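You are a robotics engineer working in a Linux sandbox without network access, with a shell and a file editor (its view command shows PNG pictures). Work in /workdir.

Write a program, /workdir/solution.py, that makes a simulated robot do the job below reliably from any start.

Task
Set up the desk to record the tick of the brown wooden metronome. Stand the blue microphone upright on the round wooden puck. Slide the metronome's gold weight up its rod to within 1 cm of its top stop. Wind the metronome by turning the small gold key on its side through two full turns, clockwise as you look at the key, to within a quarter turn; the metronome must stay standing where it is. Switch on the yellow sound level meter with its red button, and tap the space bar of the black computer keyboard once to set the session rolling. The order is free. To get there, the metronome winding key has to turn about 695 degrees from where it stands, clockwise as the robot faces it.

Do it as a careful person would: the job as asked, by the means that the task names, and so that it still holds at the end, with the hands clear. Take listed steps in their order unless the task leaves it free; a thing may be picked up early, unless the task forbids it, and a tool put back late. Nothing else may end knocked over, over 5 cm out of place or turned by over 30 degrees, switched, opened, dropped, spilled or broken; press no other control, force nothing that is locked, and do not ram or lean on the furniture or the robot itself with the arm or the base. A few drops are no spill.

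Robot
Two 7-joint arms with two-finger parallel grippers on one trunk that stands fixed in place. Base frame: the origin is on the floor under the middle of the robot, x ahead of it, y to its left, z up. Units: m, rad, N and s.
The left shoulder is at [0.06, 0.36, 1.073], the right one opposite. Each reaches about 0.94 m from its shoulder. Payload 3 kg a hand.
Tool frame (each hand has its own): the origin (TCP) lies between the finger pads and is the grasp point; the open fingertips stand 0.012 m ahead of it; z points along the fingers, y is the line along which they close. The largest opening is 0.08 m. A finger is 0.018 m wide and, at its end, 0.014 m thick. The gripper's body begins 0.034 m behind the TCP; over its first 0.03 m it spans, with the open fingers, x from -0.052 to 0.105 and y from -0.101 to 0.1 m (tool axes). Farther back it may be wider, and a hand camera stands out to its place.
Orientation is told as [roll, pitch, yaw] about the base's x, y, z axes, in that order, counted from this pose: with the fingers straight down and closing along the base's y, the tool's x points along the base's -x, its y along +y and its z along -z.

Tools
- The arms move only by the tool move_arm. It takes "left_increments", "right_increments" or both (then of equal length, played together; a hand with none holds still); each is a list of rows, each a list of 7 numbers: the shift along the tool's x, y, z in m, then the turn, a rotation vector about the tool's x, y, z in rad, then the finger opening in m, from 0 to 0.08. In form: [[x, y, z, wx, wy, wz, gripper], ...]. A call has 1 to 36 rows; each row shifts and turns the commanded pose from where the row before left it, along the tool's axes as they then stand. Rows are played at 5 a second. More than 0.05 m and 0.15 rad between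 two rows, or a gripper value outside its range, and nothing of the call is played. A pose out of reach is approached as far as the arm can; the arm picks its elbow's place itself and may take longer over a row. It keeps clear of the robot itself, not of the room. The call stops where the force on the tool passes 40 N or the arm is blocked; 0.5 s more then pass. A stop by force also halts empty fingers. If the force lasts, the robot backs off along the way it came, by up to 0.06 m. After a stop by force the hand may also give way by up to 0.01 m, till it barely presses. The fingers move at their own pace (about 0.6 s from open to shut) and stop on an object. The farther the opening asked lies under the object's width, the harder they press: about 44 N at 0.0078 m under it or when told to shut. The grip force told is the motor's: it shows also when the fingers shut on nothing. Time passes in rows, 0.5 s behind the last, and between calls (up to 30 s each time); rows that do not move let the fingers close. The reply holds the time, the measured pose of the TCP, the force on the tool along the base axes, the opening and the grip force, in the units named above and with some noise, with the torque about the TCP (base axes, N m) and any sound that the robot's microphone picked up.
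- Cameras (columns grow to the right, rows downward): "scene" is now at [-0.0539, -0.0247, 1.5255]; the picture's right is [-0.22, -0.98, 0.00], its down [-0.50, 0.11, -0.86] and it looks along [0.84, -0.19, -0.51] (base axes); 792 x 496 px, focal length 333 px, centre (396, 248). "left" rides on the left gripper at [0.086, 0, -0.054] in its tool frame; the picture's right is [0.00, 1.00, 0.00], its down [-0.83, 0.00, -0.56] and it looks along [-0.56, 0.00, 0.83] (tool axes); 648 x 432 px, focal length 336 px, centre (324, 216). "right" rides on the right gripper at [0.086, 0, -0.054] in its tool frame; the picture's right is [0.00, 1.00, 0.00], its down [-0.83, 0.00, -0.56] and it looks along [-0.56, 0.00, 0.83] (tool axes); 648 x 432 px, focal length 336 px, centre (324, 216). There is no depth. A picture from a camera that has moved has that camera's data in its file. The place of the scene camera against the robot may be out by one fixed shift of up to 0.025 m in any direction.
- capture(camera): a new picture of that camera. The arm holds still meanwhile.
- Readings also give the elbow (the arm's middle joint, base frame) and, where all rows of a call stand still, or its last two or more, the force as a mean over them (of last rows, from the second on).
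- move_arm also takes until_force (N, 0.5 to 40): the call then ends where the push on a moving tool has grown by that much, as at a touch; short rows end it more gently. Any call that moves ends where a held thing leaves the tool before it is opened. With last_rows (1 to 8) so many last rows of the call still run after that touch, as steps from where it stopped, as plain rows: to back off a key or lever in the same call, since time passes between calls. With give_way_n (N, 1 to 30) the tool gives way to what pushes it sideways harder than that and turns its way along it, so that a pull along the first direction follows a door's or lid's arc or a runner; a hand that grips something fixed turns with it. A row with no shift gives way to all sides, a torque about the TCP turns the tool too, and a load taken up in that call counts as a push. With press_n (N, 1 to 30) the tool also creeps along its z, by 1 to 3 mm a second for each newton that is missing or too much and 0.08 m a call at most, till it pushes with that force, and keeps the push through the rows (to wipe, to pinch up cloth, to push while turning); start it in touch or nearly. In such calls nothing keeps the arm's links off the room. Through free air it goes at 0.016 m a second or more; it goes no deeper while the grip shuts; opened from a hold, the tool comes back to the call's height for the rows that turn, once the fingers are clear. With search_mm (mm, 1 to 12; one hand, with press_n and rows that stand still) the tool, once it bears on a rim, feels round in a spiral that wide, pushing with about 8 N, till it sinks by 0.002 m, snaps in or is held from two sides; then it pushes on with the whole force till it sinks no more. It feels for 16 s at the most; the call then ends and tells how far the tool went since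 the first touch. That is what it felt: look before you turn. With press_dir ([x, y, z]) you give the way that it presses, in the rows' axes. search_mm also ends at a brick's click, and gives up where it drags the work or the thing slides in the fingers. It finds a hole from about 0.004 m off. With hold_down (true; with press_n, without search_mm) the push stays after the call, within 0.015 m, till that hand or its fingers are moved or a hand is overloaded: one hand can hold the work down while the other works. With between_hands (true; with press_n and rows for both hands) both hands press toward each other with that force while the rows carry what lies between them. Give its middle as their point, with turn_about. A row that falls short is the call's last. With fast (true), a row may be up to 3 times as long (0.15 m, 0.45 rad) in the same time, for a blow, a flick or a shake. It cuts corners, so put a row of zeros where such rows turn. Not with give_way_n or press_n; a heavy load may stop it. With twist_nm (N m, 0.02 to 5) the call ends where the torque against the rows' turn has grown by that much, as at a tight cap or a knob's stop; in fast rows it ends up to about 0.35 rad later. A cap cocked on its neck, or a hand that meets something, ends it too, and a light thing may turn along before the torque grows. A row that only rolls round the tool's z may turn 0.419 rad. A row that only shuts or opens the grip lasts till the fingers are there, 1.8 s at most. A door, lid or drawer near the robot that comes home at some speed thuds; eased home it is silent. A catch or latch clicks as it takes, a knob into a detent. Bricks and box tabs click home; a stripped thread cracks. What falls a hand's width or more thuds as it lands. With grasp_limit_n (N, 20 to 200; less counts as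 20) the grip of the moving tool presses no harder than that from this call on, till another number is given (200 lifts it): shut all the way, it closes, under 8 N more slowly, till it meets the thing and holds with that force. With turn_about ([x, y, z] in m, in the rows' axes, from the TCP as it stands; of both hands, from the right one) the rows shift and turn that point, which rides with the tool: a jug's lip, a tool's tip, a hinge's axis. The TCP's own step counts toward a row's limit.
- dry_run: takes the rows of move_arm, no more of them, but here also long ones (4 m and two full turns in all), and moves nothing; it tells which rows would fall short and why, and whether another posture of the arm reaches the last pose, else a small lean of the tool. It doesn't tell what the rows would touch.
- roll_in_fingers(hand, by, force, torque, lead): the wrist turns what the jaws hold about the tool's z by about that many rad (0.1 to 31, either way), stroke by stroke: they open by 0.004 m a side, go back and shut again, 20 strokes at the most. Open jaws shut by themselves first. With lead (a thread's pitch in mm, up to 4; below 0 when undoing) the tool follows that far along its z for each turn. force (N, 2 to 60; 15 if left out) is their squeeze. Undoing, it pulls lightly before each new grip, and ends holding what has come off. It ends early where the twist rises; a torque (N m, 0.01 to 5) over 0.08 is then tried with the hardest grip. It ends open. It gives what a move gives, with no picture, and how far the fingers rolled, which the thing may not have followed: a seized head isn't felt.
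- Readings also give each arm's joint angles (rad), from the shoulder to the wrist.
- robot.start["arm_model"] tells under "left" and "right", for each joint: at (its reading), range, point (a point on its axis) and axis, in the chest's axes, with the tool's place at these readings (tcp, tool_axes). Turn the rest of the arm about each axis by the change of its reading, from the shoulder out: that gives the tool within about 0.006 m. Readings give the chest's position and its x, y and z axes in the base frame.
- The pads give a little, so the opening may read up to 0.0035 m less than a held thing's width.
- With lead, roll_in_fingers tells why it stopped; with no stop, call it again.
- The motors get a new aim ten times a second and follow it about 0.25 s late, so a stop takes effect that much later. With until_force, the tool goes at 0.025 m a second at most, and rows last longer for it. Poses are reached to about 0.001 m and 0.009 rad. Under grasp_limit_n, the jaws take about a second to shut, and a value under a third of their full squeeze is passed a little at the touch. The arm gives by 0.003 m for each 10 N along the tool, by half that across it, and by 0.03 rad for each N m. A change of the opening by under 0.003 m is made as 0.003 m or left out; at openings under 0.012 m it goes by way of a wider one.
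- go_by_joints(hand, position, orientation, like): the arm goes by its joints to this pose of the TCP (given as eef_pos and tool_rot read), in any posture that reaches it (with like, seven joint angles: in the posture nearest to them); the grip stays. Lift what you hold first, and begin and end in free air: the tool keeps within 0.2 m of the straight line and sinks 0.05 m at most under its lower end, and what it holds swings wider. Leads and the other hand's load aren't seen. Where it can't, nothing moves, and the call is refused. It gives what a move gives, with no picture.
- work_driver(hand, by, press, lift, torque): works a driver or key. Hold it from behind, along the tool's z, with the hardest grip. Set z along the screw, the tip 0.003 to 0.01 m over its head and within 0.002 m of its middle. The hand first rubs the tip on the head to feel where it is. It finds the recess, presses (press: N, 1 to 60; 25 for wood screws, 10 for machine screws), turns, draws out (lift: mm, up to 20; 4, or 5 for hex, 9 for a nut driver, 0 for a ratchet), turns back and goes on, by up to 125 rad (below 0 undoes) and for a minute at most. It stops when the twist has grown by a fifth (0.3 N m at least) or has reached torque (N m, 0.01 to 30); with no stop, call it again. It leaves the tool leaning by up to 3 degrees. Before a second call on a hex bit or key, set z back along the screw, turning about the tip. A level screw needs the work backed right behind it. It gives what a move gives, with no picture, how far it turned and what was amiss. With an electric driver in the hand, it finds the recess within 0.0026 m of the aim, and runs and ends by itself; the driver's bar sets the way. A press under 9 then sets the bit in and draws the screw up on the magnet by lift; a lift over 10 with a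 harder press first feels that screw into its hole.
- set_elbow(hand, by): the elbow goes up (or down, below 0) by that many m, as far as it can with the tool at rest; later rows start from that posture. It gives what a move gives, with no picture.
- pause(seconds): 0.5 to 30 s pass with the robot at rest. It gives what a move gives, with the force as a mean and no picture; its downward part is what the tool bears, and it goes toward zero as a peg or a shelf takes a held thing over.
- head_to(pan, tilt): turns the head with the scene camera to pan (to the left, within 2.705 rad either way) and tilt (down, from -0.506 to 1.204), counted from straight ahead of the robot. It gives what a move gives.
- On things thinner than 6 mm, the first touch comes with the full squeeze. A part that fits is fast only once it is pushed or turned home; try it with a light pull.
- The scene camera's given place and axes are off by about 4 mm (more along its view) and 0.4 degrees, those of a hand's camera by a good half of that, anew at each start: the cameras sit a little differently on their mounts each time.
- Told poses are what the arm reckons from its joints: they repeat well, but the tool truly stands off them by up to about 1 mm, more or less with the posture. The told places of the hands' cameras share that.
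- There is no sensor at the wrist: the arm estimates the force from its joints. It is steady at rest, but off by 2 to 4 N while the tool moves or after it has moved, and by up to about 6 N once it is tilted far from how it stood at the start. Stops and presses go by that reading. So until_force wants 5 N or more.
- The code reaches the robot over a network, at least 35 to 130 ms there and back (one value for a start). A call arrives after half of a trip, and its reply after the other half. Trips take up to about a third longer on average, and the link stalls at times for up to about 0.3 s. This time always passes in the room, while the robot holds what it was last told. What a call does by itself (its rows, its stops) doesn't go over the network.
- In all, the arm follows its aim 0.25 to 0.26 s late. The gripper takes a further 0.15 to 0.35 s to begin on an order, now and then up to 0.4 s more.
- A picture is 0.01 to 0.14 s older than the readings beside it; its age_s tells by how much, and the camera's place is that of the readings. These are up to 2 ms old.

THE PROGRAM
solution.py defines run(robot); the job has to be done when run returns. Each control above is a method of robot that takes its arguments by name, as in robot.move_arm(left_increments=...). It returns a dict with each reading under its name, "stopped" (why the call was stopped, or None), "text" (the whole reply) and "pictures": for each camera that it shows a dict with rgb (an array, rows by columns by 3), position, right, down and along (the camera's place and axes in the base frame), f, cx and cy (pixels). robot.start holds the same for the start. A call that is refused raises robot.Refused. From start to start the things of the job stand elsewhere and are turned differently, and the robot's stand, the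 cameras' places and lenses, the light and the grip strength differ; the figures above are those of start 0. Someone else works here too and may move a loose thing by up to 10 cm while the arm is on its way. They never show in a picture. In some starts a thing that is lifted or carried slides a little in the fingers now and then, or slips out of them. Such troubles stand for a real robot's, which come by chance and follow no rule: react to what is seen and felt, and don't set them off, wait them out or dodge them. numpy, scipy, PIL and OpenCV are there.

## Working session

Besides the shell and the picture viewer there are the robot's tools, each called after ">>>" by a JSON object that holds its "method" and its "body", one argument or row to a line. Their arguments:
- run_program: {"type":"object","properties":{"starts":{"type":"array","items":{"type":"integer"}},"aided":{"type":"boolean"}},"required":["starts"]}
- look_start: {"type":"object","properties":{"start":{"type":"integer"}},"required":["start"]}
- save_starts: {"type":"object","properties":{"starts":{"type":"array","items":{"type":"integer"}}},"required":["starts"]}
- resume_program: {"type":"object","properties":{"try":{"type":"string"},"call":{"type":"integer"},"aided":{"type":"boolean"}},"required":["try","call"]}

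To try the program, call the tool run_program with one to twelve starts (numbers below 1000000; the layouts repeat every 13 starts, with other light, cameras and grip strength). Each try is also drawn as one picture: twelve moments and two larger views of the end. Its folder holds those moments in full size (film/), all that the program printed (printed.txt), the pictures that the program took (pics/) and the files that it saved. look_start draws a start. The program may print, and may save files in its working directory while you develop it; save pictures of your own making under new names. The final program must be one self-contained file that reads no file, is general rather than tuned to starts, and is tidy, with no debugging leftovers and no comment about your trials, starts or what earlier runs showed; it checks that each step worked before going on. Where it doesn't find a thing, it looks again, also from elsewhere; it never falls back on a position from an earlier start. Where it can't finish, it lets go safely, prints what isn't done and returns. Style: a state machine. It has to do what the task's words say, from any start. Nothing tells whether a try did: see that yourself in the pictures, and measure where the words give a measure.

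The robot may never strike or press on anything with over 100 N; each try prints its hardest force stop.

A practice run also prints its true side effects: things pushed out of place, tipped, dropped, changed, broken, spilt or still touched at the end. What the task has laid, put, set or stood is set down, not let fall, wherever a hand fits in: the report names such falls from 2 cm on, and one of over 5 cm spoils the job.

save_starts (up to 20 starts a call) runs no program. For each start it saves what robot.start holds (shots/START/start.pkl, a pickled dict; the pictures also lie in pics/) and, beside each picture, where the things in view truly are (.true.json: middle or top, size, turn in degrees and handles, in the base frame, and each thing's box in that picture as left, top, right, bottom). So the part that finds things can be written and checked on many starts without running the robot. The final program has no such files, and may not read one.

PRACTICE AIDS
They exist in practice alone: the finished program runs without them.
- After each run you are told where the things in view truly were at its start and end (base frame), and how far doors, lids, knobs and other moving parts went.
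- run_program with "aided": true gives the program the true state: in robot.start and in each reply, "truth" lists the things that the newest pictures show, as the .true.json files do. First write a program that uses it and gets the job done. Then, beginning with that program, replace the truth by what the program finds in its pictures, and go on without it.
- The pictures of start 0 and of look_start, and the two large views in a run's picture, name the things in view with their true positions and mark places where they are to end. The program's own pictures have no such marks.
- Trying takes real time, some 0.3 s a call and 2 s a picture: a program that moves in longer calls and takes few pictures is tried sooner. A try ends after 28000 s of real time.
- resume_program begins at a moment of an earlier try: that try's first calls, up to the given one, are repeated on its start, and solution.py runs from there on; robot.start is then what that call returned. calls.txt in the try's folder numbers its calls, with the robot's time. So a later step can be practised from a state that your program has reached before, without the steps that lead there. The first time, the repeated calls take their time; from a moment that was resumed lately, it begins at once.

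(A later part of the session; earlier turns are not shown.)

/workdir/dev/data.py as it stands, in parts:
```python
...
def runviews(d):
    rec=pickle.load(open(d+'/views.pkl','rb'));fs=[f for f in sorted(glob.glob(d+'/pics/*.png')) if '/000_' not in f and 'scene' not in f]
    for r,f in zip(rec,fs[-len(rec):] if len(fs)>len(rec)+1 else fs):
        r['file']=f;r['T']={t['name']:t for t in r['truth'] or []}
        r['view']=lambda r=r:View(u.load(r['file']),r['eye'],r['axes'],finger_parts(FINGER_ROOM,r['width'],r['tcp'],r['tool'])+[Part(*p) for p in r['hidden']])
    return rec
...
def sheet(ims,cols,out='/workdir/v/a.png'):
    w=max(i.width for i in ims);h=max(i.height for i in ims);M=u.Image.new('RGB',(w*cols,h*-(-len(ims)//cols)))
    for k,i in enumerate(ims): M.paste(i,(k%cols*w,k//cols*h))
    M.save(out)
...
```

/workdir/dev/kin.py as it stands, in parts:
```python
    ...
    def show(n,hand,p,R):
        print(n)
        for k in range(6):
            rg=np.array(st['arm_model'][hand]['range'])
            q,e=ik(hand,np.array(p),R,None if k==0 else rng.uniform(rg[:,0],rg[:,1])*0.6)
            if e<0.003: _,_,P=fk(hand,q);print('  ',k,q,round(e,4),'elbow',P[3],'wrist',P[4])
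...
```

View /workdir/runs/008_start0/film.png

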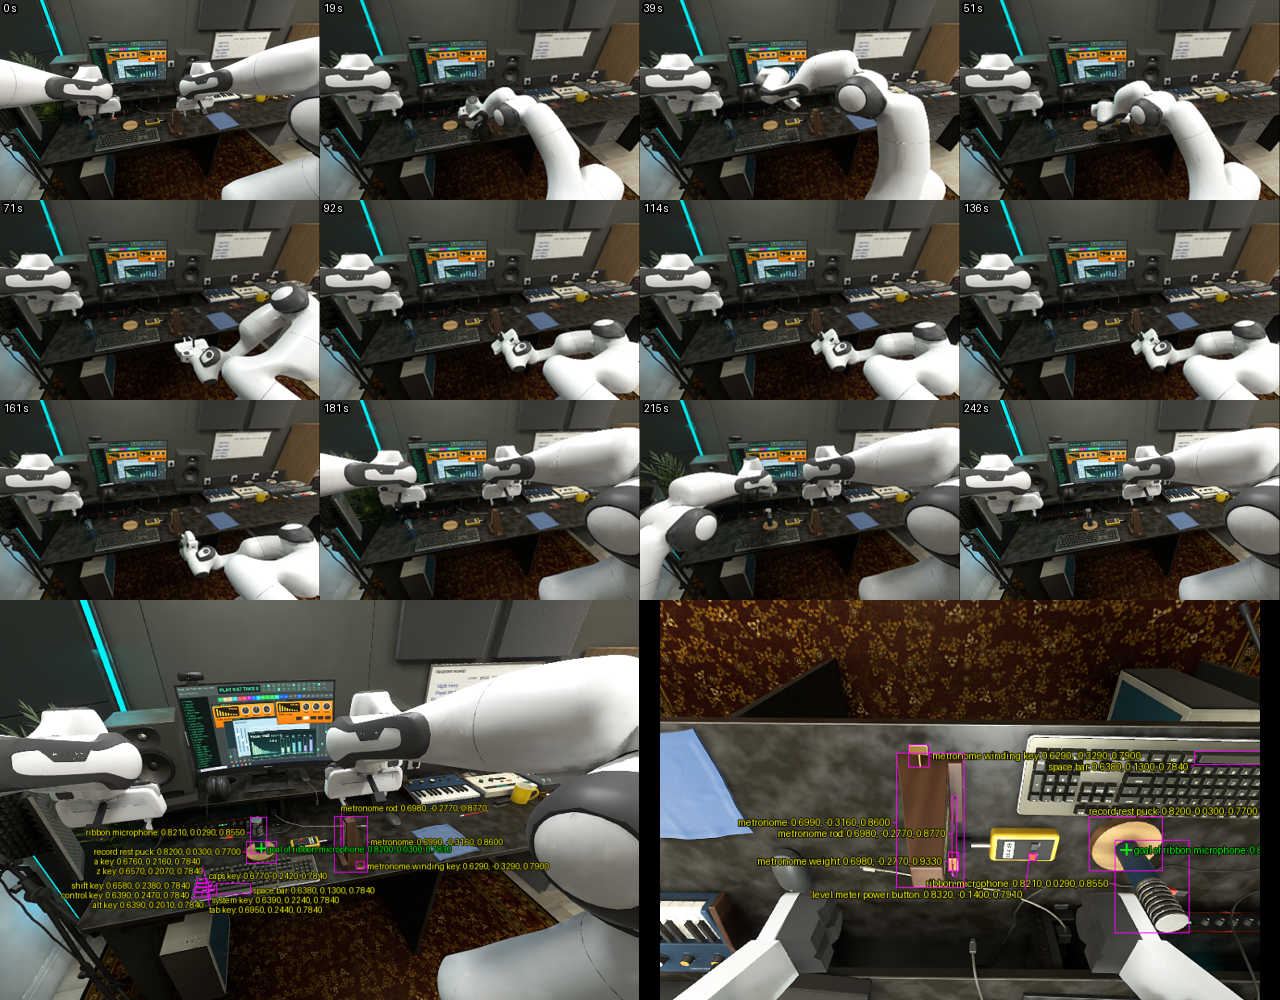

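>>> {"method": "run_program", "body": {
  "starts": [1,7,8,15,24,32],
  "aided": true
}}

```text
start 1: the program ran to its end; ended at 273 s after 154 calls; force stops 0; side effects: none; picture: runs/009_start1/film.png
truly, at the start (base frame, m): ribbon microphone middle [0.896, 0.307, 0.835], turned 137.0 degrees; record rest puck middle [0.898, 0.084, 0.77], turned 72.0 degrees; metronome weight middle [0.75, -0.23, 0.902], slid to 0.04 (shut 0.0, open 0.075); metronome winding key middle [0.679, -0.28, 0.79], turned to 25.0 degrees (shut 0.0, open 360.0); level meter power button middle [0.882, -0.09, 0.791], slid to -0.0 (shut 0.0, open 0.003); space bar middle [0.688, 0.18, 0.784], slid to -0.0 (shut 0.0, open 0.004); alt key middle [0.689, 0.25, 0.784], slid to -0.0 (shut 0.0, open 0.004); metronome rod middle [0.75, -0.23, 0.877], turned to 0.0 degrees (shut 0.0, open 22.0); system key middle [0.689, 0.274, 0.784], slid to -0.0 (shut 0.0, open 0.004); v key middle [0.707, 0.201, 0.784], slid to -0.0 (shut 0.0, open 0.004); c key middle [0.707, 0.22, 0.784], slid to -0.0 (shut 0.0, open 0.004); b key middle [0.706, 0.182, 0.784], slid to -0.0 (shut 0.0, open 0.004); x key middle [0.707, 0.238, 0.784], slid to -0.0 (shut 0.0, open 0.004); n key middle [0.706, 0.164, 0.784], slid to -0.0 (shut 0.0, open 0.004); z key middle [0.707, 0.257, 0.784], slid to -0.0 (shut 0.0, open 0.004); control key middle [0.689, 0.297, 0.784], slid to -0.0 (shut 0.0, open 0.004)
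truly, at the end (base frame, m): ribbon microphone middle [0.905, 0.083, 0.856], turned 125.0 degrees; record rest puck middle [0.898, 0.084, 0.77], turned 72.0 degrees; metronome weight middle [0.748, -0.228, 0.901], slid to 0.0397 (shut 0.0, open 0.075); metronome winding key middle [0.679, -0.281, 0.79], turned to 728.4 degrees (shut 0.0, open 360.0); level meter power button middle [0.882, -0.09, 0.791], slid to -0.0 (shut 0.0, open 0.003); space bar middle [0.688, 0.18, 0.784], slid to -0.0 (shut 0.0, open 0.004); metronome rod middle [0.748, -0.229, 0.877], turned to -0.0 degrees (shut 0.0, open 22.0); control key middle [0.689, 0.297, 0.784], slid to -0.0 (shut 0.0, open 0.004); system key middle [0.689, 0.274, 0.784], slid to -0.0 (shut 0.0, open 0.004); alt key middle [0.689, 0.25, 0.784], slid to -0.0 (shut 0.0, open 0.004); shift key middle [0.708, 0.288, 0.784], slid to -0.0 (shut 0.0, open 0.004); z key middle [0.707, 0.257, 0.784], slid to -0.0 (shut 0.0, open 0.004); x key middle [0.707, 0.238, 0.784], slid to -0.0 (shut 0.0, open 0.004); caps key middle [0.727, 0.292, 0.784], slid to -0.0 (shut 0.0, open 0.004); metronome middle [0.749, -0.268, 0.86], turned -178.0 degrees; a key middle [0.726, 0.266, 0.784], slid to -0.0 (shut 0.0, open 0.004)
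truly, parts that move: metronome weight slides from 0 (shut) to 75 (open) mm: 40 at the start, 39.7 to 40 on the way, 39.7 at the end; metronome winding key turns from 0 (shut) to 360 (open) degrees: 25 at the start, 24.8 to 728.4 on the way, 728.4 at the end; level meter power button slides from 0 (shut) to 3 (open) mm: -0 at the start, -0 to -0 on the way, -0 at the end; space bar slides from 0 (shut) to 4 (open) mm: -0 at the start, -0 to -0 on the way, -0 at the end; alt key slides from 0 (shut) to 4 (open) mm: -0 at the start, -0 to -0 on the way, -0 at the end; metronome rod turns from 0 (shut) to 22 (open) degrees: 0 at the start, 0 to 0.1 on the way, -0 at the end; system key slides from 0 (shut) to 4 (open) mm: -0 at the start, -0 to -0 on the way, -0 at the end; v key slides from 0 (shut) to 4 (open) mm: -0 at the start, -0 to -0 on the way, -0 at the end
Setback in raising the metronome's weight: the right hand does not reach [ 0.76  -0.129  0.921]
Setback in raising the metronome's weight: the right hand does not reach [ 0.759 -0.128  0.921]
Setback in raising the metronome's weight: the right hand does not reach [ 0.758 -0.128  0.921]
Setback in winding the metronome: it found no way there; nothing moved
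Setback in standing the microphone on the puck: the left hand was stopped: stopped in row 5 (left hand): the held thing left the tool; the commanded pose is now the measured one
Not done: raising the metronome's weight

start 7: the program ran to its end; ended at 234 s after 126 calls; force stops 0; side effects: none; picture: runs/009_start7/film.png
truly, at the start (base frame, m): ribbon microphone middle [0.79, 0.388, 0.835], turned 78.0 degrees; record rest puck middle [0.77, 0.08, 0.77], turned -90.0 degrees; metronome weight middle [0.65, -0.23, 0.902], slid to 0.04 (shut 0.0, open 0.075); metronome winding key middle [0.579, -0.28, 0.79], turned to 25.0 degrees (shut 0.0, open 360.0); level meter power button middle [0.782, -0.09, 0.791], slid to -0.0 (shut 0.0, open 0.003); space bar middle [0.588, 0.18, 0.784], slid to -0.0 (shut 0.0, open 0.004); metronome rod middle [0.65, -0.23, 0.877], turned to 0.0 degrees (shut 0.0, open 22.0); six key middle [0.663, 0.186, 0.784], slid to -0.0 (shut 0.0, open 0.004); seven key middle [0.662, 0.168, 0.784], slid to -0.0 (shut 0.0, open 0.004); five key middle [0.663, 0.205, 0.784], slid to -0.0 (shut 0.0, open 0.004); y key middle [0.644, 0.177, 0.784], slid to -0.0 (shut 0.0, open 0.004); t key middle [0.644, 0.196, 0.784], slid to -0.0 (shut 0.0, open 0.004); f five key middle [0.687, 0.177, 0.784], slid to -0.0 (shut 0.0, open 0.004); f four key middle [0.688, 0.205, 0.784], slid to -0.0 (shut 0.0, open 0.004); u key middle [0.643, 0.159, 0.784], slid to -0.0 (shut 0.0, open 0.004); f six key middle [0.687, 0.158, 0.784], slid to -0.0 (shut 0.0, open 0.004)
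truly, at the end (base frame, m): ribbon microphone middle [0.771, 0.081, 0.855], turned 55.0 degrees; record rest puck middle [0.77, 0.08, 0.77], turned -90.0 degrees; metronome weight middle [0.651, -0.228, 0.933], slid to 0.0714 (shut 0.0, open 0.075); metronome winding key middle [0.581, -0.279, 0.79], turned to 728.8 degrees (shut 0.0, open 360.0); level meter power button middle [0.782, -0.09, 0.791], slid to -0.0 (shut 0.0, open 0.003); space bar middle [0.588, 0.18, 0.784], slid to -0.0 (shut 0.0, open 0.004); metronome rod middle [0.651, -0.229, 0.877], turned to 0.0 degrees (shut 0.0, open 22.0); metronome middle [0.651, -0.268, 0.86], turned -179.0 degrees; control key middle [0.589, 0.297, 0.784], slid to -0.0 (shut 0.0, open 0.004); system key middle [0.589, 0.274, 0.784], slid to -0.0 (shut 0.0, open 0.004); shift key middle [0.608, 0.288, 0.784], slid to -0.0 (shut 0.0, open 0.004); alt key middle [0.589, 0.25, 0.784], slid to -0.0 (shut 0.0, open 0.004); caps key middle [0.627, 0.292, 0.784], slid to -0.0 (shut 0.0, open 0.004); z key middle [0.607, 0.257, 0.784], slid to -0.0 (shut 0.0, open 0.004); a key middle [0.626, 0.266, 0.784], slid to -0.0 (shut 0.0, open 0.004); tab key middle [0.645, 0.294, 0.784], slid to -0.0 (shut 0.0, open 0.004)
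truly, parts that move: metronome weight slides from 0 (shut) to 75 (open) mm: 40 at the start, 39.9 to 71.7 on the way, 71.4 at the end; metronome winding key turns from 0 (shut) to 360 (open) degrees: 25 at the start, 25 to 728.8 on the way, 728.8 at the end; level meter power button slides from 0 (shut) to 3 (open) mm: -0 at the start, -0 to -0 on the way, -0 at the end; space bar slides from 0 (shut) to 4 (open) mm: -0 at the start, -0 to -0 on the way, -0 at the end; metronome rod turns from 0 (shut) to 22 (open) degrees: 0 at the start, -0.1 to 0.3 on the way, 0 at the end; six key slides from 0 (shut) to 4 (open) mm: -0 at the start, -0 to -0 on the way, -0 at the end; seven key slides from 0 (shut) to 4 (open) mm: -0 at the start, -0 to -0 on the way, -0 at the end; five key slides from 0 (shut) to 4 (open) mm: -0 at the start, -0 to -0 on the way, -0 at the end
The desk is set up.

start 8: the program ran to its end; ended at 247 s after 128 calls; force stops 0; side effects: none; picture: runs/009_start8/film.png
truly, at the start (base frame, m): ribbon microphone middle [0.628, 0.367, 0.835], turned -175.0 degrees; record rest puck middle [0.77, 0.08, 0.77], turned -90.0 degrees; metronome weight middle [0.65, -0.23, 0.902], slid to 0.04 (shut 0.0, open 0.075); metronome winding key middle [0.579, -0.28, 0.79], turned to 25.0 degrees (shut 0.0, open 360.0); level meter power button middle [0.782, -0.09, 0.791], slid to -0.0 (shut 0.0, open 0.003); space bar middle [0.588, 0.18, 0.784], slid to -0.0 (shut 0.0, open 0.004); metronome rod middle [0.65, -0.23, 0.877], turned to 0.0 degrees (shut 0.0, open 22.0); h key middle [0.625, 0.173, 0.784], slid to -0.0 (shut 0.0, open 0.004); y key middle [0.644, 0.177, 0.784], slid to -0.0 (shut 0.0, open 0.004); u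 key middle [0.643, 0.159, 0.784], slid to -0.0 (shut 0.0, open 0.004); j key middle [0.625, 0.154, 0.784], slid to -0.0 (shut 0.0, open 0.004); g key middle [0.625, 0.192, 0.784], slid to -0.0 (shut 0.0, open 0.004); n key middle [0.606, 0.164, 0.784], slid to -0.0 (shut 0.0, open 0.004); b key middle [0.606, 0.183, 0.784], slid to -0.0 (shut 0.0, open 0.004); t key middle [0.644, 0.196, 0.784], slid to -0.0 (shut 0.0, open 0.004); i key middle [0.643, 0.14, 0.784], slid to -0.0 (shut 0.0, open 0.004)
truly, at the end (base frame, m): ribbon microphone middle [0.771, 0.08, 0.855], turned 163.0 degrees; record rest puck middle [0.77, 0.08, 0.77], turned -90.0 degrees; metronome weight middle [0.648, -0.229, 0.935], slid to 0.0729 (shut 0.0, open 0.075); metronome winding key middle [0.579, -0.282, 0.79], turned to 730.0 degrees (shut 0.0, open 360.0); level meter power button middle [0.782, -0.09, 0.791], slid to -0.0 (shut 0.0, open 0.003); space bar middle [0.588, 0.18, 0.784], slid to -0.0 (shut 0.0, open 0.004); metronome rod middle [0.648, -0.229, 0.877], turned to 0.0 degrees (shut 0.0, open 22.0); metronome middle [0.65, -0.268, 0.86], turned -178.0 degrees; control key middle [0.589, 0.297, 0.784], slid to -0.0 (shut 0.0, open 0.004); system key middle [0.589, 0.274, 0.784], slid to -0.0 (shut 0.0, open 0.004); shift key middle [0.608, 0.288, 0.784], slid to -0.0 (shut 0.0, open 0.004); alt key middle [0.589, 0.251, 0.784], slid to -0.0 (shut 0.0, open 0.004); caps key middle [0.627, 0.292, 0.784], slid to -0.0 (shut 0.0, open 0.004); z key middle [0.607, 0.257, 0.784], slid to -0.0 (shut 0.0, open 0.004); a key middle [0.626, 0.266, 0.784], slid to -0.0 (shut 0.0, open 0.004); tab key middle [0.645, 0.294, 0.784], slid to -0.0 (shut 0.0, open 0.004)
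truly, parts that move: metronome weight slides from 0 (shut) to 75 (open) mm: 40 at the start, 40 to 73.3 on the way, 72.9 at the end; metronome winding key turns from 0 (shut) to 360 (open) degrees: 25 at the start, 25 to 730 on the way, 730 at the end; level meter power button slides from 0 (shut) to 3 (open) mm: -0 at the start, -0 to -0 on the way, -0 at the end; space bar slides from 0 (shut) to 4 (open) mm: -0 at the start, -0 to -0 on the way, -0 at the end; metronome rod turns from 0 (shut) to 22 (open) degrees: 0 at the start, 0 to 0.1 on the way, 0 at the end; h key slides from 0 (shut) to 4 (open) mm: -0 at the start, -0 to -0 on the way, -0 at the end; y key slides from 0 (shut) to 4 (open) mm: -0 at the start, -0 to -0 on the way, -0 at the end; u key slides from 0 (shut) to 4 (open) mm: -0 at the start, -0 to -0 on the way, -0 at the end
The desk is set up.

start 15: the program ran to its end; ended at 255 s after 134 calls; force stops 0; side effects: none; picture: runs/009_start15/film.png
truly, at the start (base frame, m): ribbon microphone middle [0.74, 0.408, 0.835], turned 83.0 degrees; record rest puck middle [0.87, 0.08, 0.77], turned -90.0 degrees; metronome weight middle [0.75, -0.23, 0.902], slid to 0.04 (shut 0.0, open 0.075); metronome winding key middle [0.679, -0.28, 0.79], turned to 25.0 degrees (shut 0.0, open 360.0); level meter power button middle [0.882, -0.09, 0.791], slid to -0.0 (shut 0.0, open 0.003); space bar middle [0.688, 0.18, 0.784], slid to -0.0 (shut 0.0, open 0.004); metronome rod middle [0.75, -0.23, 0.877], turned to 0.0 degrees (shut 0.0, open 22.0); metronome middle [0.75, -0.269, 0.86], turned 180.0 degrees; alt key middle [0.689, 0.251, 0.784], slid to -0.0 (shut 0.0, open 0.004); v key middle [0.707, 0.201, 0.784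], slid to -0.0 (shut 0.0, open 0.004); c key middle [0.707, 0.22, 0.784], slid to -0.0 (shut 0.0, open 0.004); system key middle [0.689, 0.274, 0.784], slid to -0.0 (shut 0.0, open 0.004); b key middle [0.706, 0.183, 0.784], slid to -0.0 (shut 0.0, open 0.004); x key middle [0.707, 0.239, 0.784], slid to -0.0 (shut 0.0, open 0.004); n key middle [0.706, 0.164, 0.784], slid to -0.0 (shut 0.0, open 0.004); z key middle [0.707, 0.257, 0.784], slid to -0.0 (shut 0.0, open 0.004)
truly, at the end (base frame, m): ribbon microphone middle [0.871, 0.08, 0.855], turned 61.0 degrees; record rest puck middle [0.87, 0.08, 0.77], turned -90.0 degrees; metronome weight middle [0.749, -0.228, 0.901], slid to 0.0394 (shut 0.0, open 0.075); metronome winding key middle [0.679, -0.28, 0.79], turned to 728.9 degrees (shut 0.0, open 360.0); level meter power button middle [0.882, -0.09, 0.791], slid to -0.0 (shut 0.0, open 0.003); space bar middle [0.688, 0.18, 0.784], slid to -0.0 (shut 0.0, open 0.004); metronome rod middle [0.749, -0.229, 0.877], turned to 0.0 degrees (shut 0.0, open 22.0); control key middle [0.689, 0.297, 0.784], slid to -0.0 (shut 0.0, open 0.004); system key middle [0.689, 0.274, 0.784], slid to -0.0 (shut 0.0, open 0.004); alt key middle [0.689, 0.251, 0.784], slid to -0.0 (shut 0.0, open 0.004); shift key middle [0.708, 0.288, 0.784], slid to -0.0 (shut 0.0, open 0.004); z key middle [0.707, 0.257, 0.784], slid to -0.0 (shut 0.0, open 0.004); x key middle [0.707, 0.239, 0.784], slid to -0.0 (shut 0.0, open 0.004); metronome middle [0.75, -0.268, 0.86], turned -179.0 degrees; caps key middle [0.727, 0.292, 0.784], slid to -0.0 (shut 0.0, open 0.004); a key middle [0.726, 0.266, 0.784], slid to -0.0 (shut 0.0, open 0.004)
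truly, parts that move: metronome weight slides from 0 (shut) to 75 (open) mm: 40 at the start, 39.4 to 40 on the way, 39.4 at the end; metronome winding key turns from 0 (shut) to 360 (open) degrees: 25 at the start, 25 to 728.9 on the way, 728.9 at the end; level meter power button slides from 0 (shut) to 3 (open) mm: -0 at the start, -0 to -0 on the way, -0 at the end; space bar slides from 0 (shut) to 4 (open) mm: -0 at the start, -0 to -0 on the way, -0 at the end; metronome rod turns from 0 (shut) to 22 (open) degrees: 0 at the start, -0.1 to 0 on the way, 0 at the end; alt key slides from 0 (shut) to 4 (open) mm: -0 at the start, -0 to -0 on the way, -0 at the end; v key slides from 0 (shut) to 4 (open) mm: -0 at the start, -0 to -0 on the way, -0 at the end; c key slides from 0 (shut) to 4 (open) mm: -0 at the start, -0 to -0 on the way, -0 at the end
Setback in raising the metronome's weight: the right hand does not reach [ 0.756 -0.128  0.921]
Setback in raising the metronome's weight: the right hand does not reach [ 0.76  -0.13   0.921]
Setback in raising the metronome's weight: the right hand does not reach [ 0.759 -0.129  0.921]
Not done: raising the metronome's weight

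start 24: the program ran to its end; ended at 236 s after 126 calls; force stops 0; side effects: none; picture: runs/009_start24/film.png
truly, at the start (base frame, m): ribbon microphone middle [0.837, 0.349, 0.835], turned 13.0 degrees; record rest puck middle [0.862, 0.023, 0.77], turned 85.0 degrees; metronome weight middle [0.7, -0.28, 0.902], slid to 0.04 (shut 0.0, open 0.075); metronome winding key middle [0.629, -0.33, 0.79], turned to 25.0 degrees (shut 0.0, open 360.0); level meter power button middle [0.832, -0.14, 0.791], slid to -0.0 (shut 0.0, open 0.003); space bar middle [0.638, 0.13, 0.784], slid to -0.0 (shut 0.0, open 0.004); metronome rod middle [0.7, -0.28, 0.877], turned to 0.0 degrees (shut 0.0, open 22.0); right alt key middle [0.637, 0.06, 0.784], slid to -0.0 (shut 0.0, open 0.004); b key middle [0.656, 0.133, 0.784], slid to -0.0 (shut 0.0, open 0.004); n key middle [0.656, 0.114, 0.784], slid to -0.0 (shut 0.0, open 0.004); v key middle [0.657, 0.151, 0.784], slid to -0.0 (shut 0.0, open 0.004); m key middle [0.656, 0.095, 0.784], slid to -0.0 (shut 0.0, open 0.004); alt key middle [0.639, 0.201, 0.784], slid to -0.0 (shut 0.0, open 0.004); c key middle [0.657, 0.17, 0.784], slid to -0.0 (shut 0.0, open 0.004); comma key middle [0.656, 0.076, 0.784], slid to -0.0 (shut 0.0, open 0.004); function key middle [0.636, 0.037, 0.784], slid to -0.0 (shut 0.0, open 0.004)
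truly, at the end (base frame, m): ribbon microphone middle [0.862, 0.024, 0.855], turned -9.0 degrees; record rest puck middle [0.862, 0.023, 0.77], turned 84.0 degrees; metronome weight middle [0.7, -0.278, 0.932], slid to 0.0702 (shut 0.0, open 0.075); metronome winding key middle [0.63, -0.329, 0.79], turned to 728.1 degrees (shut 0.0, open 360.0); level meter power button middle [0.832, -0.14, 0.791], slid to -0.0 (shut 0.0, open 0.003); space bar middle [0.638, 0.13, 0.784], slid to -0.0 (shut 0.0, open 0.004); metronome rod middle [0.7, -0.279, 0.877], turned to -0.0 degrees (shut 0.0, open 22.0); control key middle [0.639, 0.247, 0.784], slid to -0.0 (shut 0.0, open 0.004); metronome middle [0.7, -0.318, 0.86], turned -179.0 degrees; system key middle [0.639, 0.224, 0.784], slid to -0.0 (shut 0.0, open 0.004); shift key middle [0.658, 0.238, 0.784], slid to -0.0 (shut 0.0, open 0.004); caps key middle [0.677, 0.242, 0.784], slid to -0.0 (shut 0.0, open 0.004); alt key middle [0.639, 0.201, 0.784], slid to -0.0 (shut 0.0, open 0.004); z key middle [0.657, 0.207, 0.784], slid to -0.0 (shut 0.0, open 0.004); a key middle [0.676, 0.216, 0.784], slid to -0.0 (shut 0.0, open 0.004); tab key middle [0.695, 0.244, 0.784], slid to -0.0 (shut 0.0, open 0.004)
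truly, parts that move: metronome weight slides from 0 (shut) to 75 (open) mm: 40 at the start, 40 to 70.8 on the way, 70.2 at the end; metronome winding key turns from 0 (shut) to 360 (open) degrees: 25 at the start, 25 to 728.1 on the way, 728.1 at the end; level meter power button slides from 0 (shut) to 3 (open) mm: -0 at the start, -0 to -0 on the way, -0 at the end; space bar slides from 0 (shut) to 4 (open) mm: -0 at the start, -0 to -0 on the way, -0 at the end; metronome rod turns from 0 (shut) to 22 (open) degrees: 0 at the start, -0.2 to 0 on the way, -0 at the end; right alt key slides from 0 (shut) to 4 (open) mm: -0 at the start, -0 to -0 on the way, -0 at the end; b key slides from 0 (shut) to 4 (open) mm: -0 at the start, -0 to -0 on the way, -0 at the end; n key slides from 0 (shut) to 4 (open) mm: -0 at the start, -0 to -0 on the way, -0 at the end
The desk is set up.

start 32: the program ran to its end; ended at 231 s after 126 calls; force stops 0; side effects: none; picture: runs/009_start32/film.png
truly, at the start (base frame, m): ribbon microphone middle [0.781, 0.218, 0.835], turned -123.0 degrees; record rest puck middle [0.77, 0.08, 0.77], turned -90.0 degrees; metronome weight middle [0.65, -0.23, 0.902], slid to 0.04 (shut 0.0, open 0.075); metronome winding key middle [0.579, -0.28, 0.79], turned to 25.0 degrees (shut 0.0, open 360.0); level meter power button middle [0.782, -0.09, 0.791], slid to -0.0 (shut 0.0, open 0.003); space bar middle [0.588, 0.18, 0.784], slid to -0.0 (shut 0.0, open 0.004); metronome rod middle [0.65, -0.23, 0.877], turned to 0.0 degrees (shut 0.0, open 22.0); metronome middle [0.65, -0.269, 0.86], turned 180.0 degrees; b key middle [0.606, 0.182, 0.784], slid to -0.0 (shut 0.0, open 0.004); n key middle [0.606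, 0.164, 0.784], slid to -0.0 (shut 0.0, open 0.004); v key middle [0.607, 0.201, 0.784], slid to -0.0 (shut 0.0, open 0.004); m key middle [0.606, 0.145, 0.784], slid to -0.0 (shut 0.0, open 0.004); right alt key middle [0.587, 0.11, 0.784], slid to -0.0 (shut 0.0, open 0.004); c key middle [0.607, 0.22, 0.784], slid to -0.0 (shut 0.0, open 0.004); comma key middle [0.606, 0.126, 0.784], slid to -0.0 (shut 0.0, open 0.004); h key middle [0.625, 0.173, 0.784], slid to -0.0 (shut 0.0, open 0.004)
truly, at the end (base frame, m): ribbon microphone middle [0.772, 0.081, 0.855], turned -133.0 degrees; record rest puck middle [0.77, 0.08, 0.77], turned -90.0 degrees; metronome weight middle [0.649, -0.226, 0.933], slid to 0.0716 (shut 0.0, open 0.075); metronome winding key middle [0.581, -0.28, 0.79], turned to 730.1 degrees (shut 0.0, open 360.0); level meter power button middle [0.782, -0.09, 0.791], slid to -0.0 (shut 0.0, open 0.003); space bar middle [0.588, 0.18, 0.784], slid to -0.0 (shut 0.0, open 0.004); metronome rod middle [0.649, -0.226, 0.877], turned to 0.0 degrees (shut 0.0, open 22.0); metronome middle [0.651, -0.265, 0.86], turned -177.0 degrees; control key middle [0.589, 0.297, 0.784], slid to -0.0 (shut 0.0, open 0.004); system key middle [0.589, 0.274, 0.784], slid to -0.0 (shut 0.0, open 0.004); shift key middle [0.608, 0.288, 0.784], slid to -0.0 (shut 0.0, open 0.004); alt key middle [0.589, 0.25, 0.784], slid to -0.0 (shut 0.0, open 0.004); caps key middle [0.627, 0.292, 0.784], slid to -0.0 (shut 0.0, open 0.004); z key middle [0.607, 0.257, 0.784], slid to -0.0 (shut 0.0, open 0.004); a key middle [0.626, 0.266, 0.784], slid to -0.0 (shut 0.0, open 0.004); tab key middle [0.645, 0.294, 0.784], slid to -0.0 (shut 0.0, open 0.004)
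truly, parts that move: metronome weight slides from 0 (shut) to 75 (open) mm: 40 at the start, 40 to 71.9 on the way, 71.6 at the end; metronome winding key turns from 0 (shut) to 360 (open) degrees: 25 at the start, 25 to 730.1 on the way, 730.1 at the end; level meter power button slides from 0 (shut) to 3 (open) mm: -0 at the start, -0 to -0 on the way, -0 at the end; space bar slides from 0 (shut) to 4 (open) mm: -0 at the start, -0 to -0 on the way, -0 at the end; metronome rod turns from 0 (shut) to 22 (open) degrees: 0 at the start, -0.4 to 0.1 on the way, 0 at the end; b key slides from 0 (shut) to 4 (open) mm: -0 at the start, -0 to -0 on the way, -0 at the end; n key slides from 0 (shut) to 4 (open) mm: -0 at the start, -0 to -0 on the way, -0 at the end; v key slides from 0 (shut) to 4 (open) mm: -0 at the start, -0 to -0 on the way, -0 at the end
The desk is set up.
```

```bash
cd /workdir
cat > dev/show.sh <<'E'
#!/bin/sh
# show.sh RUNDIR from-pattern count
grep -A$3 -m1 "$2" /workdir/runs/$1/log.txt | sed -E "s/np.float64//g; s/([0-9]\.[0-9]{3})[0-9]+/\1/g" | cut -c1-${4:-200}
E
chmod +x dev/show.sh; grep BAD runs/009*/log.txt | cut -c5-100; dev/show.sh 009_start1 "STATE approach_weight" 9 260| tail -5; echo; dev/show.sh 009_start1 "STATE approach_key" 8 | tail -4; echo; grep -B6 -A14 "held thing left" runs/009_start1/log.txt | sed -E "s/ q \[[^]]*\]//"| cut -c1-190 | head -32
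```

```text
/009_start1/log.txt:   ERR find_key None BAD
/009_start1/log.txt:   ERR find_key None BAD
/009_start1/log.txt:   ERR find_key None BAD
/009_start1/log.txt:   ERR find_key None BAD
/009_start1/log.txt:   ERR find_microphone None BAD
/009_start1/log.txt:   ERR find_microphone None BAD
/009_start1/log.txt:   ERR find_microphone None BAD
/009_start1/log.txt:   ERR find_puck None BAD
/009_start15/log.txt:   ERR find_key None BAD
/009_start15/log.txt:   ERR find_key None BAD
/009_start15/log.txt:   ERR find_key None BAD
/009_start15/log.txt:   ERR find_key None BAD
/009_start24/log.txt:   ERR find_metronome None BAD
/009_start24/log.txt:   ERR find_metronome None BAD
/009_start32/log.txt:   ERR find_metronome None BAD
/009_start32/log.txt:   ERR find_metronome None BAD
/009_start32/log.txt:   ERR find_key [  3.9   2.9  -1.8  26.8 -42.2] BAD
/009_start7/log.txt:   ERR find_metronome None BAD
/009_start7/log.txt:   ERR find_metronome None BAD
/009_start8/log.txt:   ERR find_metronome None BAD
/009_start8/log.txt:   ERR find_metronome None BAD
/009_start8/log.txt:   ERR find_key None BAD
 t 37.4 right [0.682, -0.102, 1.090] [0.003, 0.784, 1.494] F [-0.3, 0.5, 2.0] w 0.034 q [0.41, 0.81, 0.35, 0.9, -0.84, 2.0, -0.91]  []
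 t 39.6 right [0.712, -0.113, 1.020] [-0.002, 0.999, 1.487] F [-0.2, 0.5, -3.9] w 0.034 q [0.6, 1.21, 0.03, 0.42, -0.88, 2.1, -1.1]  ['right hand out of reach, approached as far as the arm can: row 3 (row 3: the arm is stretched; short by 0.037 m and 0.105 rad
 t 40.3 right [0.713, -0.114, 1.019] [-0.002, 1.005, 1.489] F [-1.5, -0.5, -0.9] w 0.034 q [0.6, 1.2, 0.02, 0.44, -0.87, 2.09, -1.09]  ['right hand out of reach, approached as far as the arm can: row 1 (row 1: the arm is stretched; short by 0.007 m and 0.017 r
   !! Setback('the right hand does not reach [ 0.76  -0.129  0.921]')
STATE clear_hands wound 0.0

 t 77.8 right [0.42, -0.330, 0.981] [0.0, 0.0, -0.002] F [-0.2, 1.2, 0.2] w 0.012 q [0.25, -0.45, -0.18, 2.78, -0.11, 0.81, 0.16]  []
   !! Refused('it found no way there; nothing moved')
STATE clear_hands wound 0.0
 t 79.0 right [0.42, -0.330, 0.980] [0.0, 0.0, -0.002] F [0.1, 0.8, 0.0] w 0.012 q [0.25, -0.45, -0.18, 2.78, -0.11, 0.81, 0.16]  []

STATE grasp_microphone wound 704.1
 t 206.2 left [0.8922, 0.3059, 0.8899] [-0.002, -0.7, -0.059] F [-0.1, 0.1, -1.1] w 0.08  []
  LOOK 24 left 0.78 [('microphone', [0.896, 0.307, 0.835], 0), (' rest puck', [0.898, 0.084, 0.77], 0), ('space bar', [0.688, 0.18, 0.784], -0.0)]
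   FIND find_microphone Microphone(foot=array([0.8926, 0.3062, 0.76  ]), axis=array([0., 0., 1.])) {'covered': 0.971, 'share': 0.54} 0.1
   ERR find_microphone [-3.4 -0.8  0.5  0.   0.   0. ] 
 t 208.3 left [0.8926, 0.306, 0.8899] [0.0, -0.691, -0.059] F [-0.5, 0.8, -1.1] w 0.0416  []
 t 210.2 left [0.8928, 0.3052, 0.9309] [0.0, -0.702, -0.07] F [0.7, 0.9, 1.2] w 0.0 stopped in row 5 (left hand): the held thing left the tool; the commanded pose is now the measured one ['s
   !! Setback('the left hand was stopped: stopped in row 5 (left hand): the held thing left the tool; the commanded pose is now the measured one')
STATE clear_hands wound 704.1
 t 211.5 left [0.8673, 0.3093, 0.9356] [0.0, -0.698, -0.07] F [1.9, 0.2, 0.6] w 0.0  []
 t 214.8 left [0.5497, 0.3204, 1.1305] [0.0, -0.003, -0.002] F [-0.6, -0.5, -0.5] w 0.0796  []
STATE approach_microphone wound 704.1
 t 216.4 left [0.5999, 0.2193, 1.1296] [0.002, 0.0, 0.0] F [-1.7, -0.2, -0.1] w 0.0796  []
  LOOK 25 left 0.78 [('microphone', [0.895, 0.307, 0.835], 0), (' rest puck', [0.898, 0.084, 0.77], 0), ('space bar', [0.688, 0.18, 0.784], -0.0)]
   FIND find_keyboard [ 0.6866  0.18    0.79   -0.0201] {'score': 0.803, 'change': [0.573, -1.409]} 1.1
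   ERR find_keyboard [-1.4  0.   0.  -4.1] 
 t 218.7 left [0.6, 0.2206, 1.1294] [0.0, 0.0, 0.0] F [-1.4, -0.3, -0.6] w 0.0796  []
  LOOK 26 left 0.78 [('microphone', [0.895, 0.307, 0.835], 0), (' rest puck', [0.898, 0.084, 0.77], 0), ('space bar', [0.688, 0.18, 0.784], -0.0)]
   FIND find_puck [0.8954 0.0832 0.78  ] {'score': 0.963, 'share': 1.0} 0.0
   ERR find_puck [-2.6 -0.8  0. ] 
 t 219.9 left [0.5997, 0.2195, 1.1306] [0.0, 0.0, 0.0] F [-1.6, 0.3, -0.4] w 0.0796  []
  LOOK 27 left 0.78 [('microphone', [0.895, 0.307, 0.835], 0), (' rest puck', [0.898, 0.084, 0.77], 0), ('space bar', [0.688, 0.18, 0.784], -0.0)]
```

```bash
cd /workdir/dev; cat > t12.py <<'E'
from data import *
ims=[]
for s,name,k in ((24,'find_metronome',0),(32,'find_metronome',0),(7,'find_metronome',0),(1,'find_key',1),(15,'find_key',1),(8,'find_key',3),(1,'find_microphone',0),(1,'find_microphone',1),(1,'find_puck',3)):
    rs=[r for r in runviews(f'/workdir/runs/009_start{s}') if any(f[0]==name for f in r['finds'])];r=rs[min(k,len(rs)-1)]
    ims.append(u.Image.open(r['file']).resize((518,346)));print(r['file'])
sheet(ims,3)
E
python3 t12.py; grep -h -B2 BAD ../runs/009_start{1,15,8}/log.txt | grep FIND | cut -c1-110
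```

```text
/workdir/runs/009_start24/pics/022_right.png
/workdir/runs/009_start32/pics/022_right.png
/workdir/runs/009_start7/pics/022_right.png
/workdir/runs/009_start1/pics/068_right.png
/workdir/runs/009_start15/pics/061_right.png
/workdir/runs/009_start8/pics/079_right.png
/workdir/runs/009_start1/pics/132_left.png
/workdir/runs/009_start1/pics/134_left.png
/workdir/runs/009_start1/pics/166_left.png
   FIND find_key None {'covered': 0.264, 'share': 0.68} 0.1
   FIND find_key None {'covered': 0.233, 'share': 0.646} 0.1
   FIND find_key None {'covered': 0.257, 'share': 0.641} 0.1
   FIND find_key None {'covered': 0.241, 'share': 0.626} 0.1
   FIND find_microphone None {} 0.1
   FIND find_microphone None {} 0.1
   FIND find_microphone None {} 0.1
   FIND find_puck None {'score': 0.211, 'share': 1.0} 0.0
   FIND find_key None {'covered': 0.232, 'share': 0.774} 0.1
   FIND find_key None {'covered': 0.197, 'share': 0.581} 0.1
   FIND find_key None {'covered': 0.207, 'share': 0.577} 0.1
   FIND find_key None {'covered': 0.21, 'share': 0.624} 0.2
   FIND find_metronome None {} 0.3
   FIND find_metronome None {} 0.4
   FIND find_key None {'covered': 0.256, 'share': 0.601} 0.1
```

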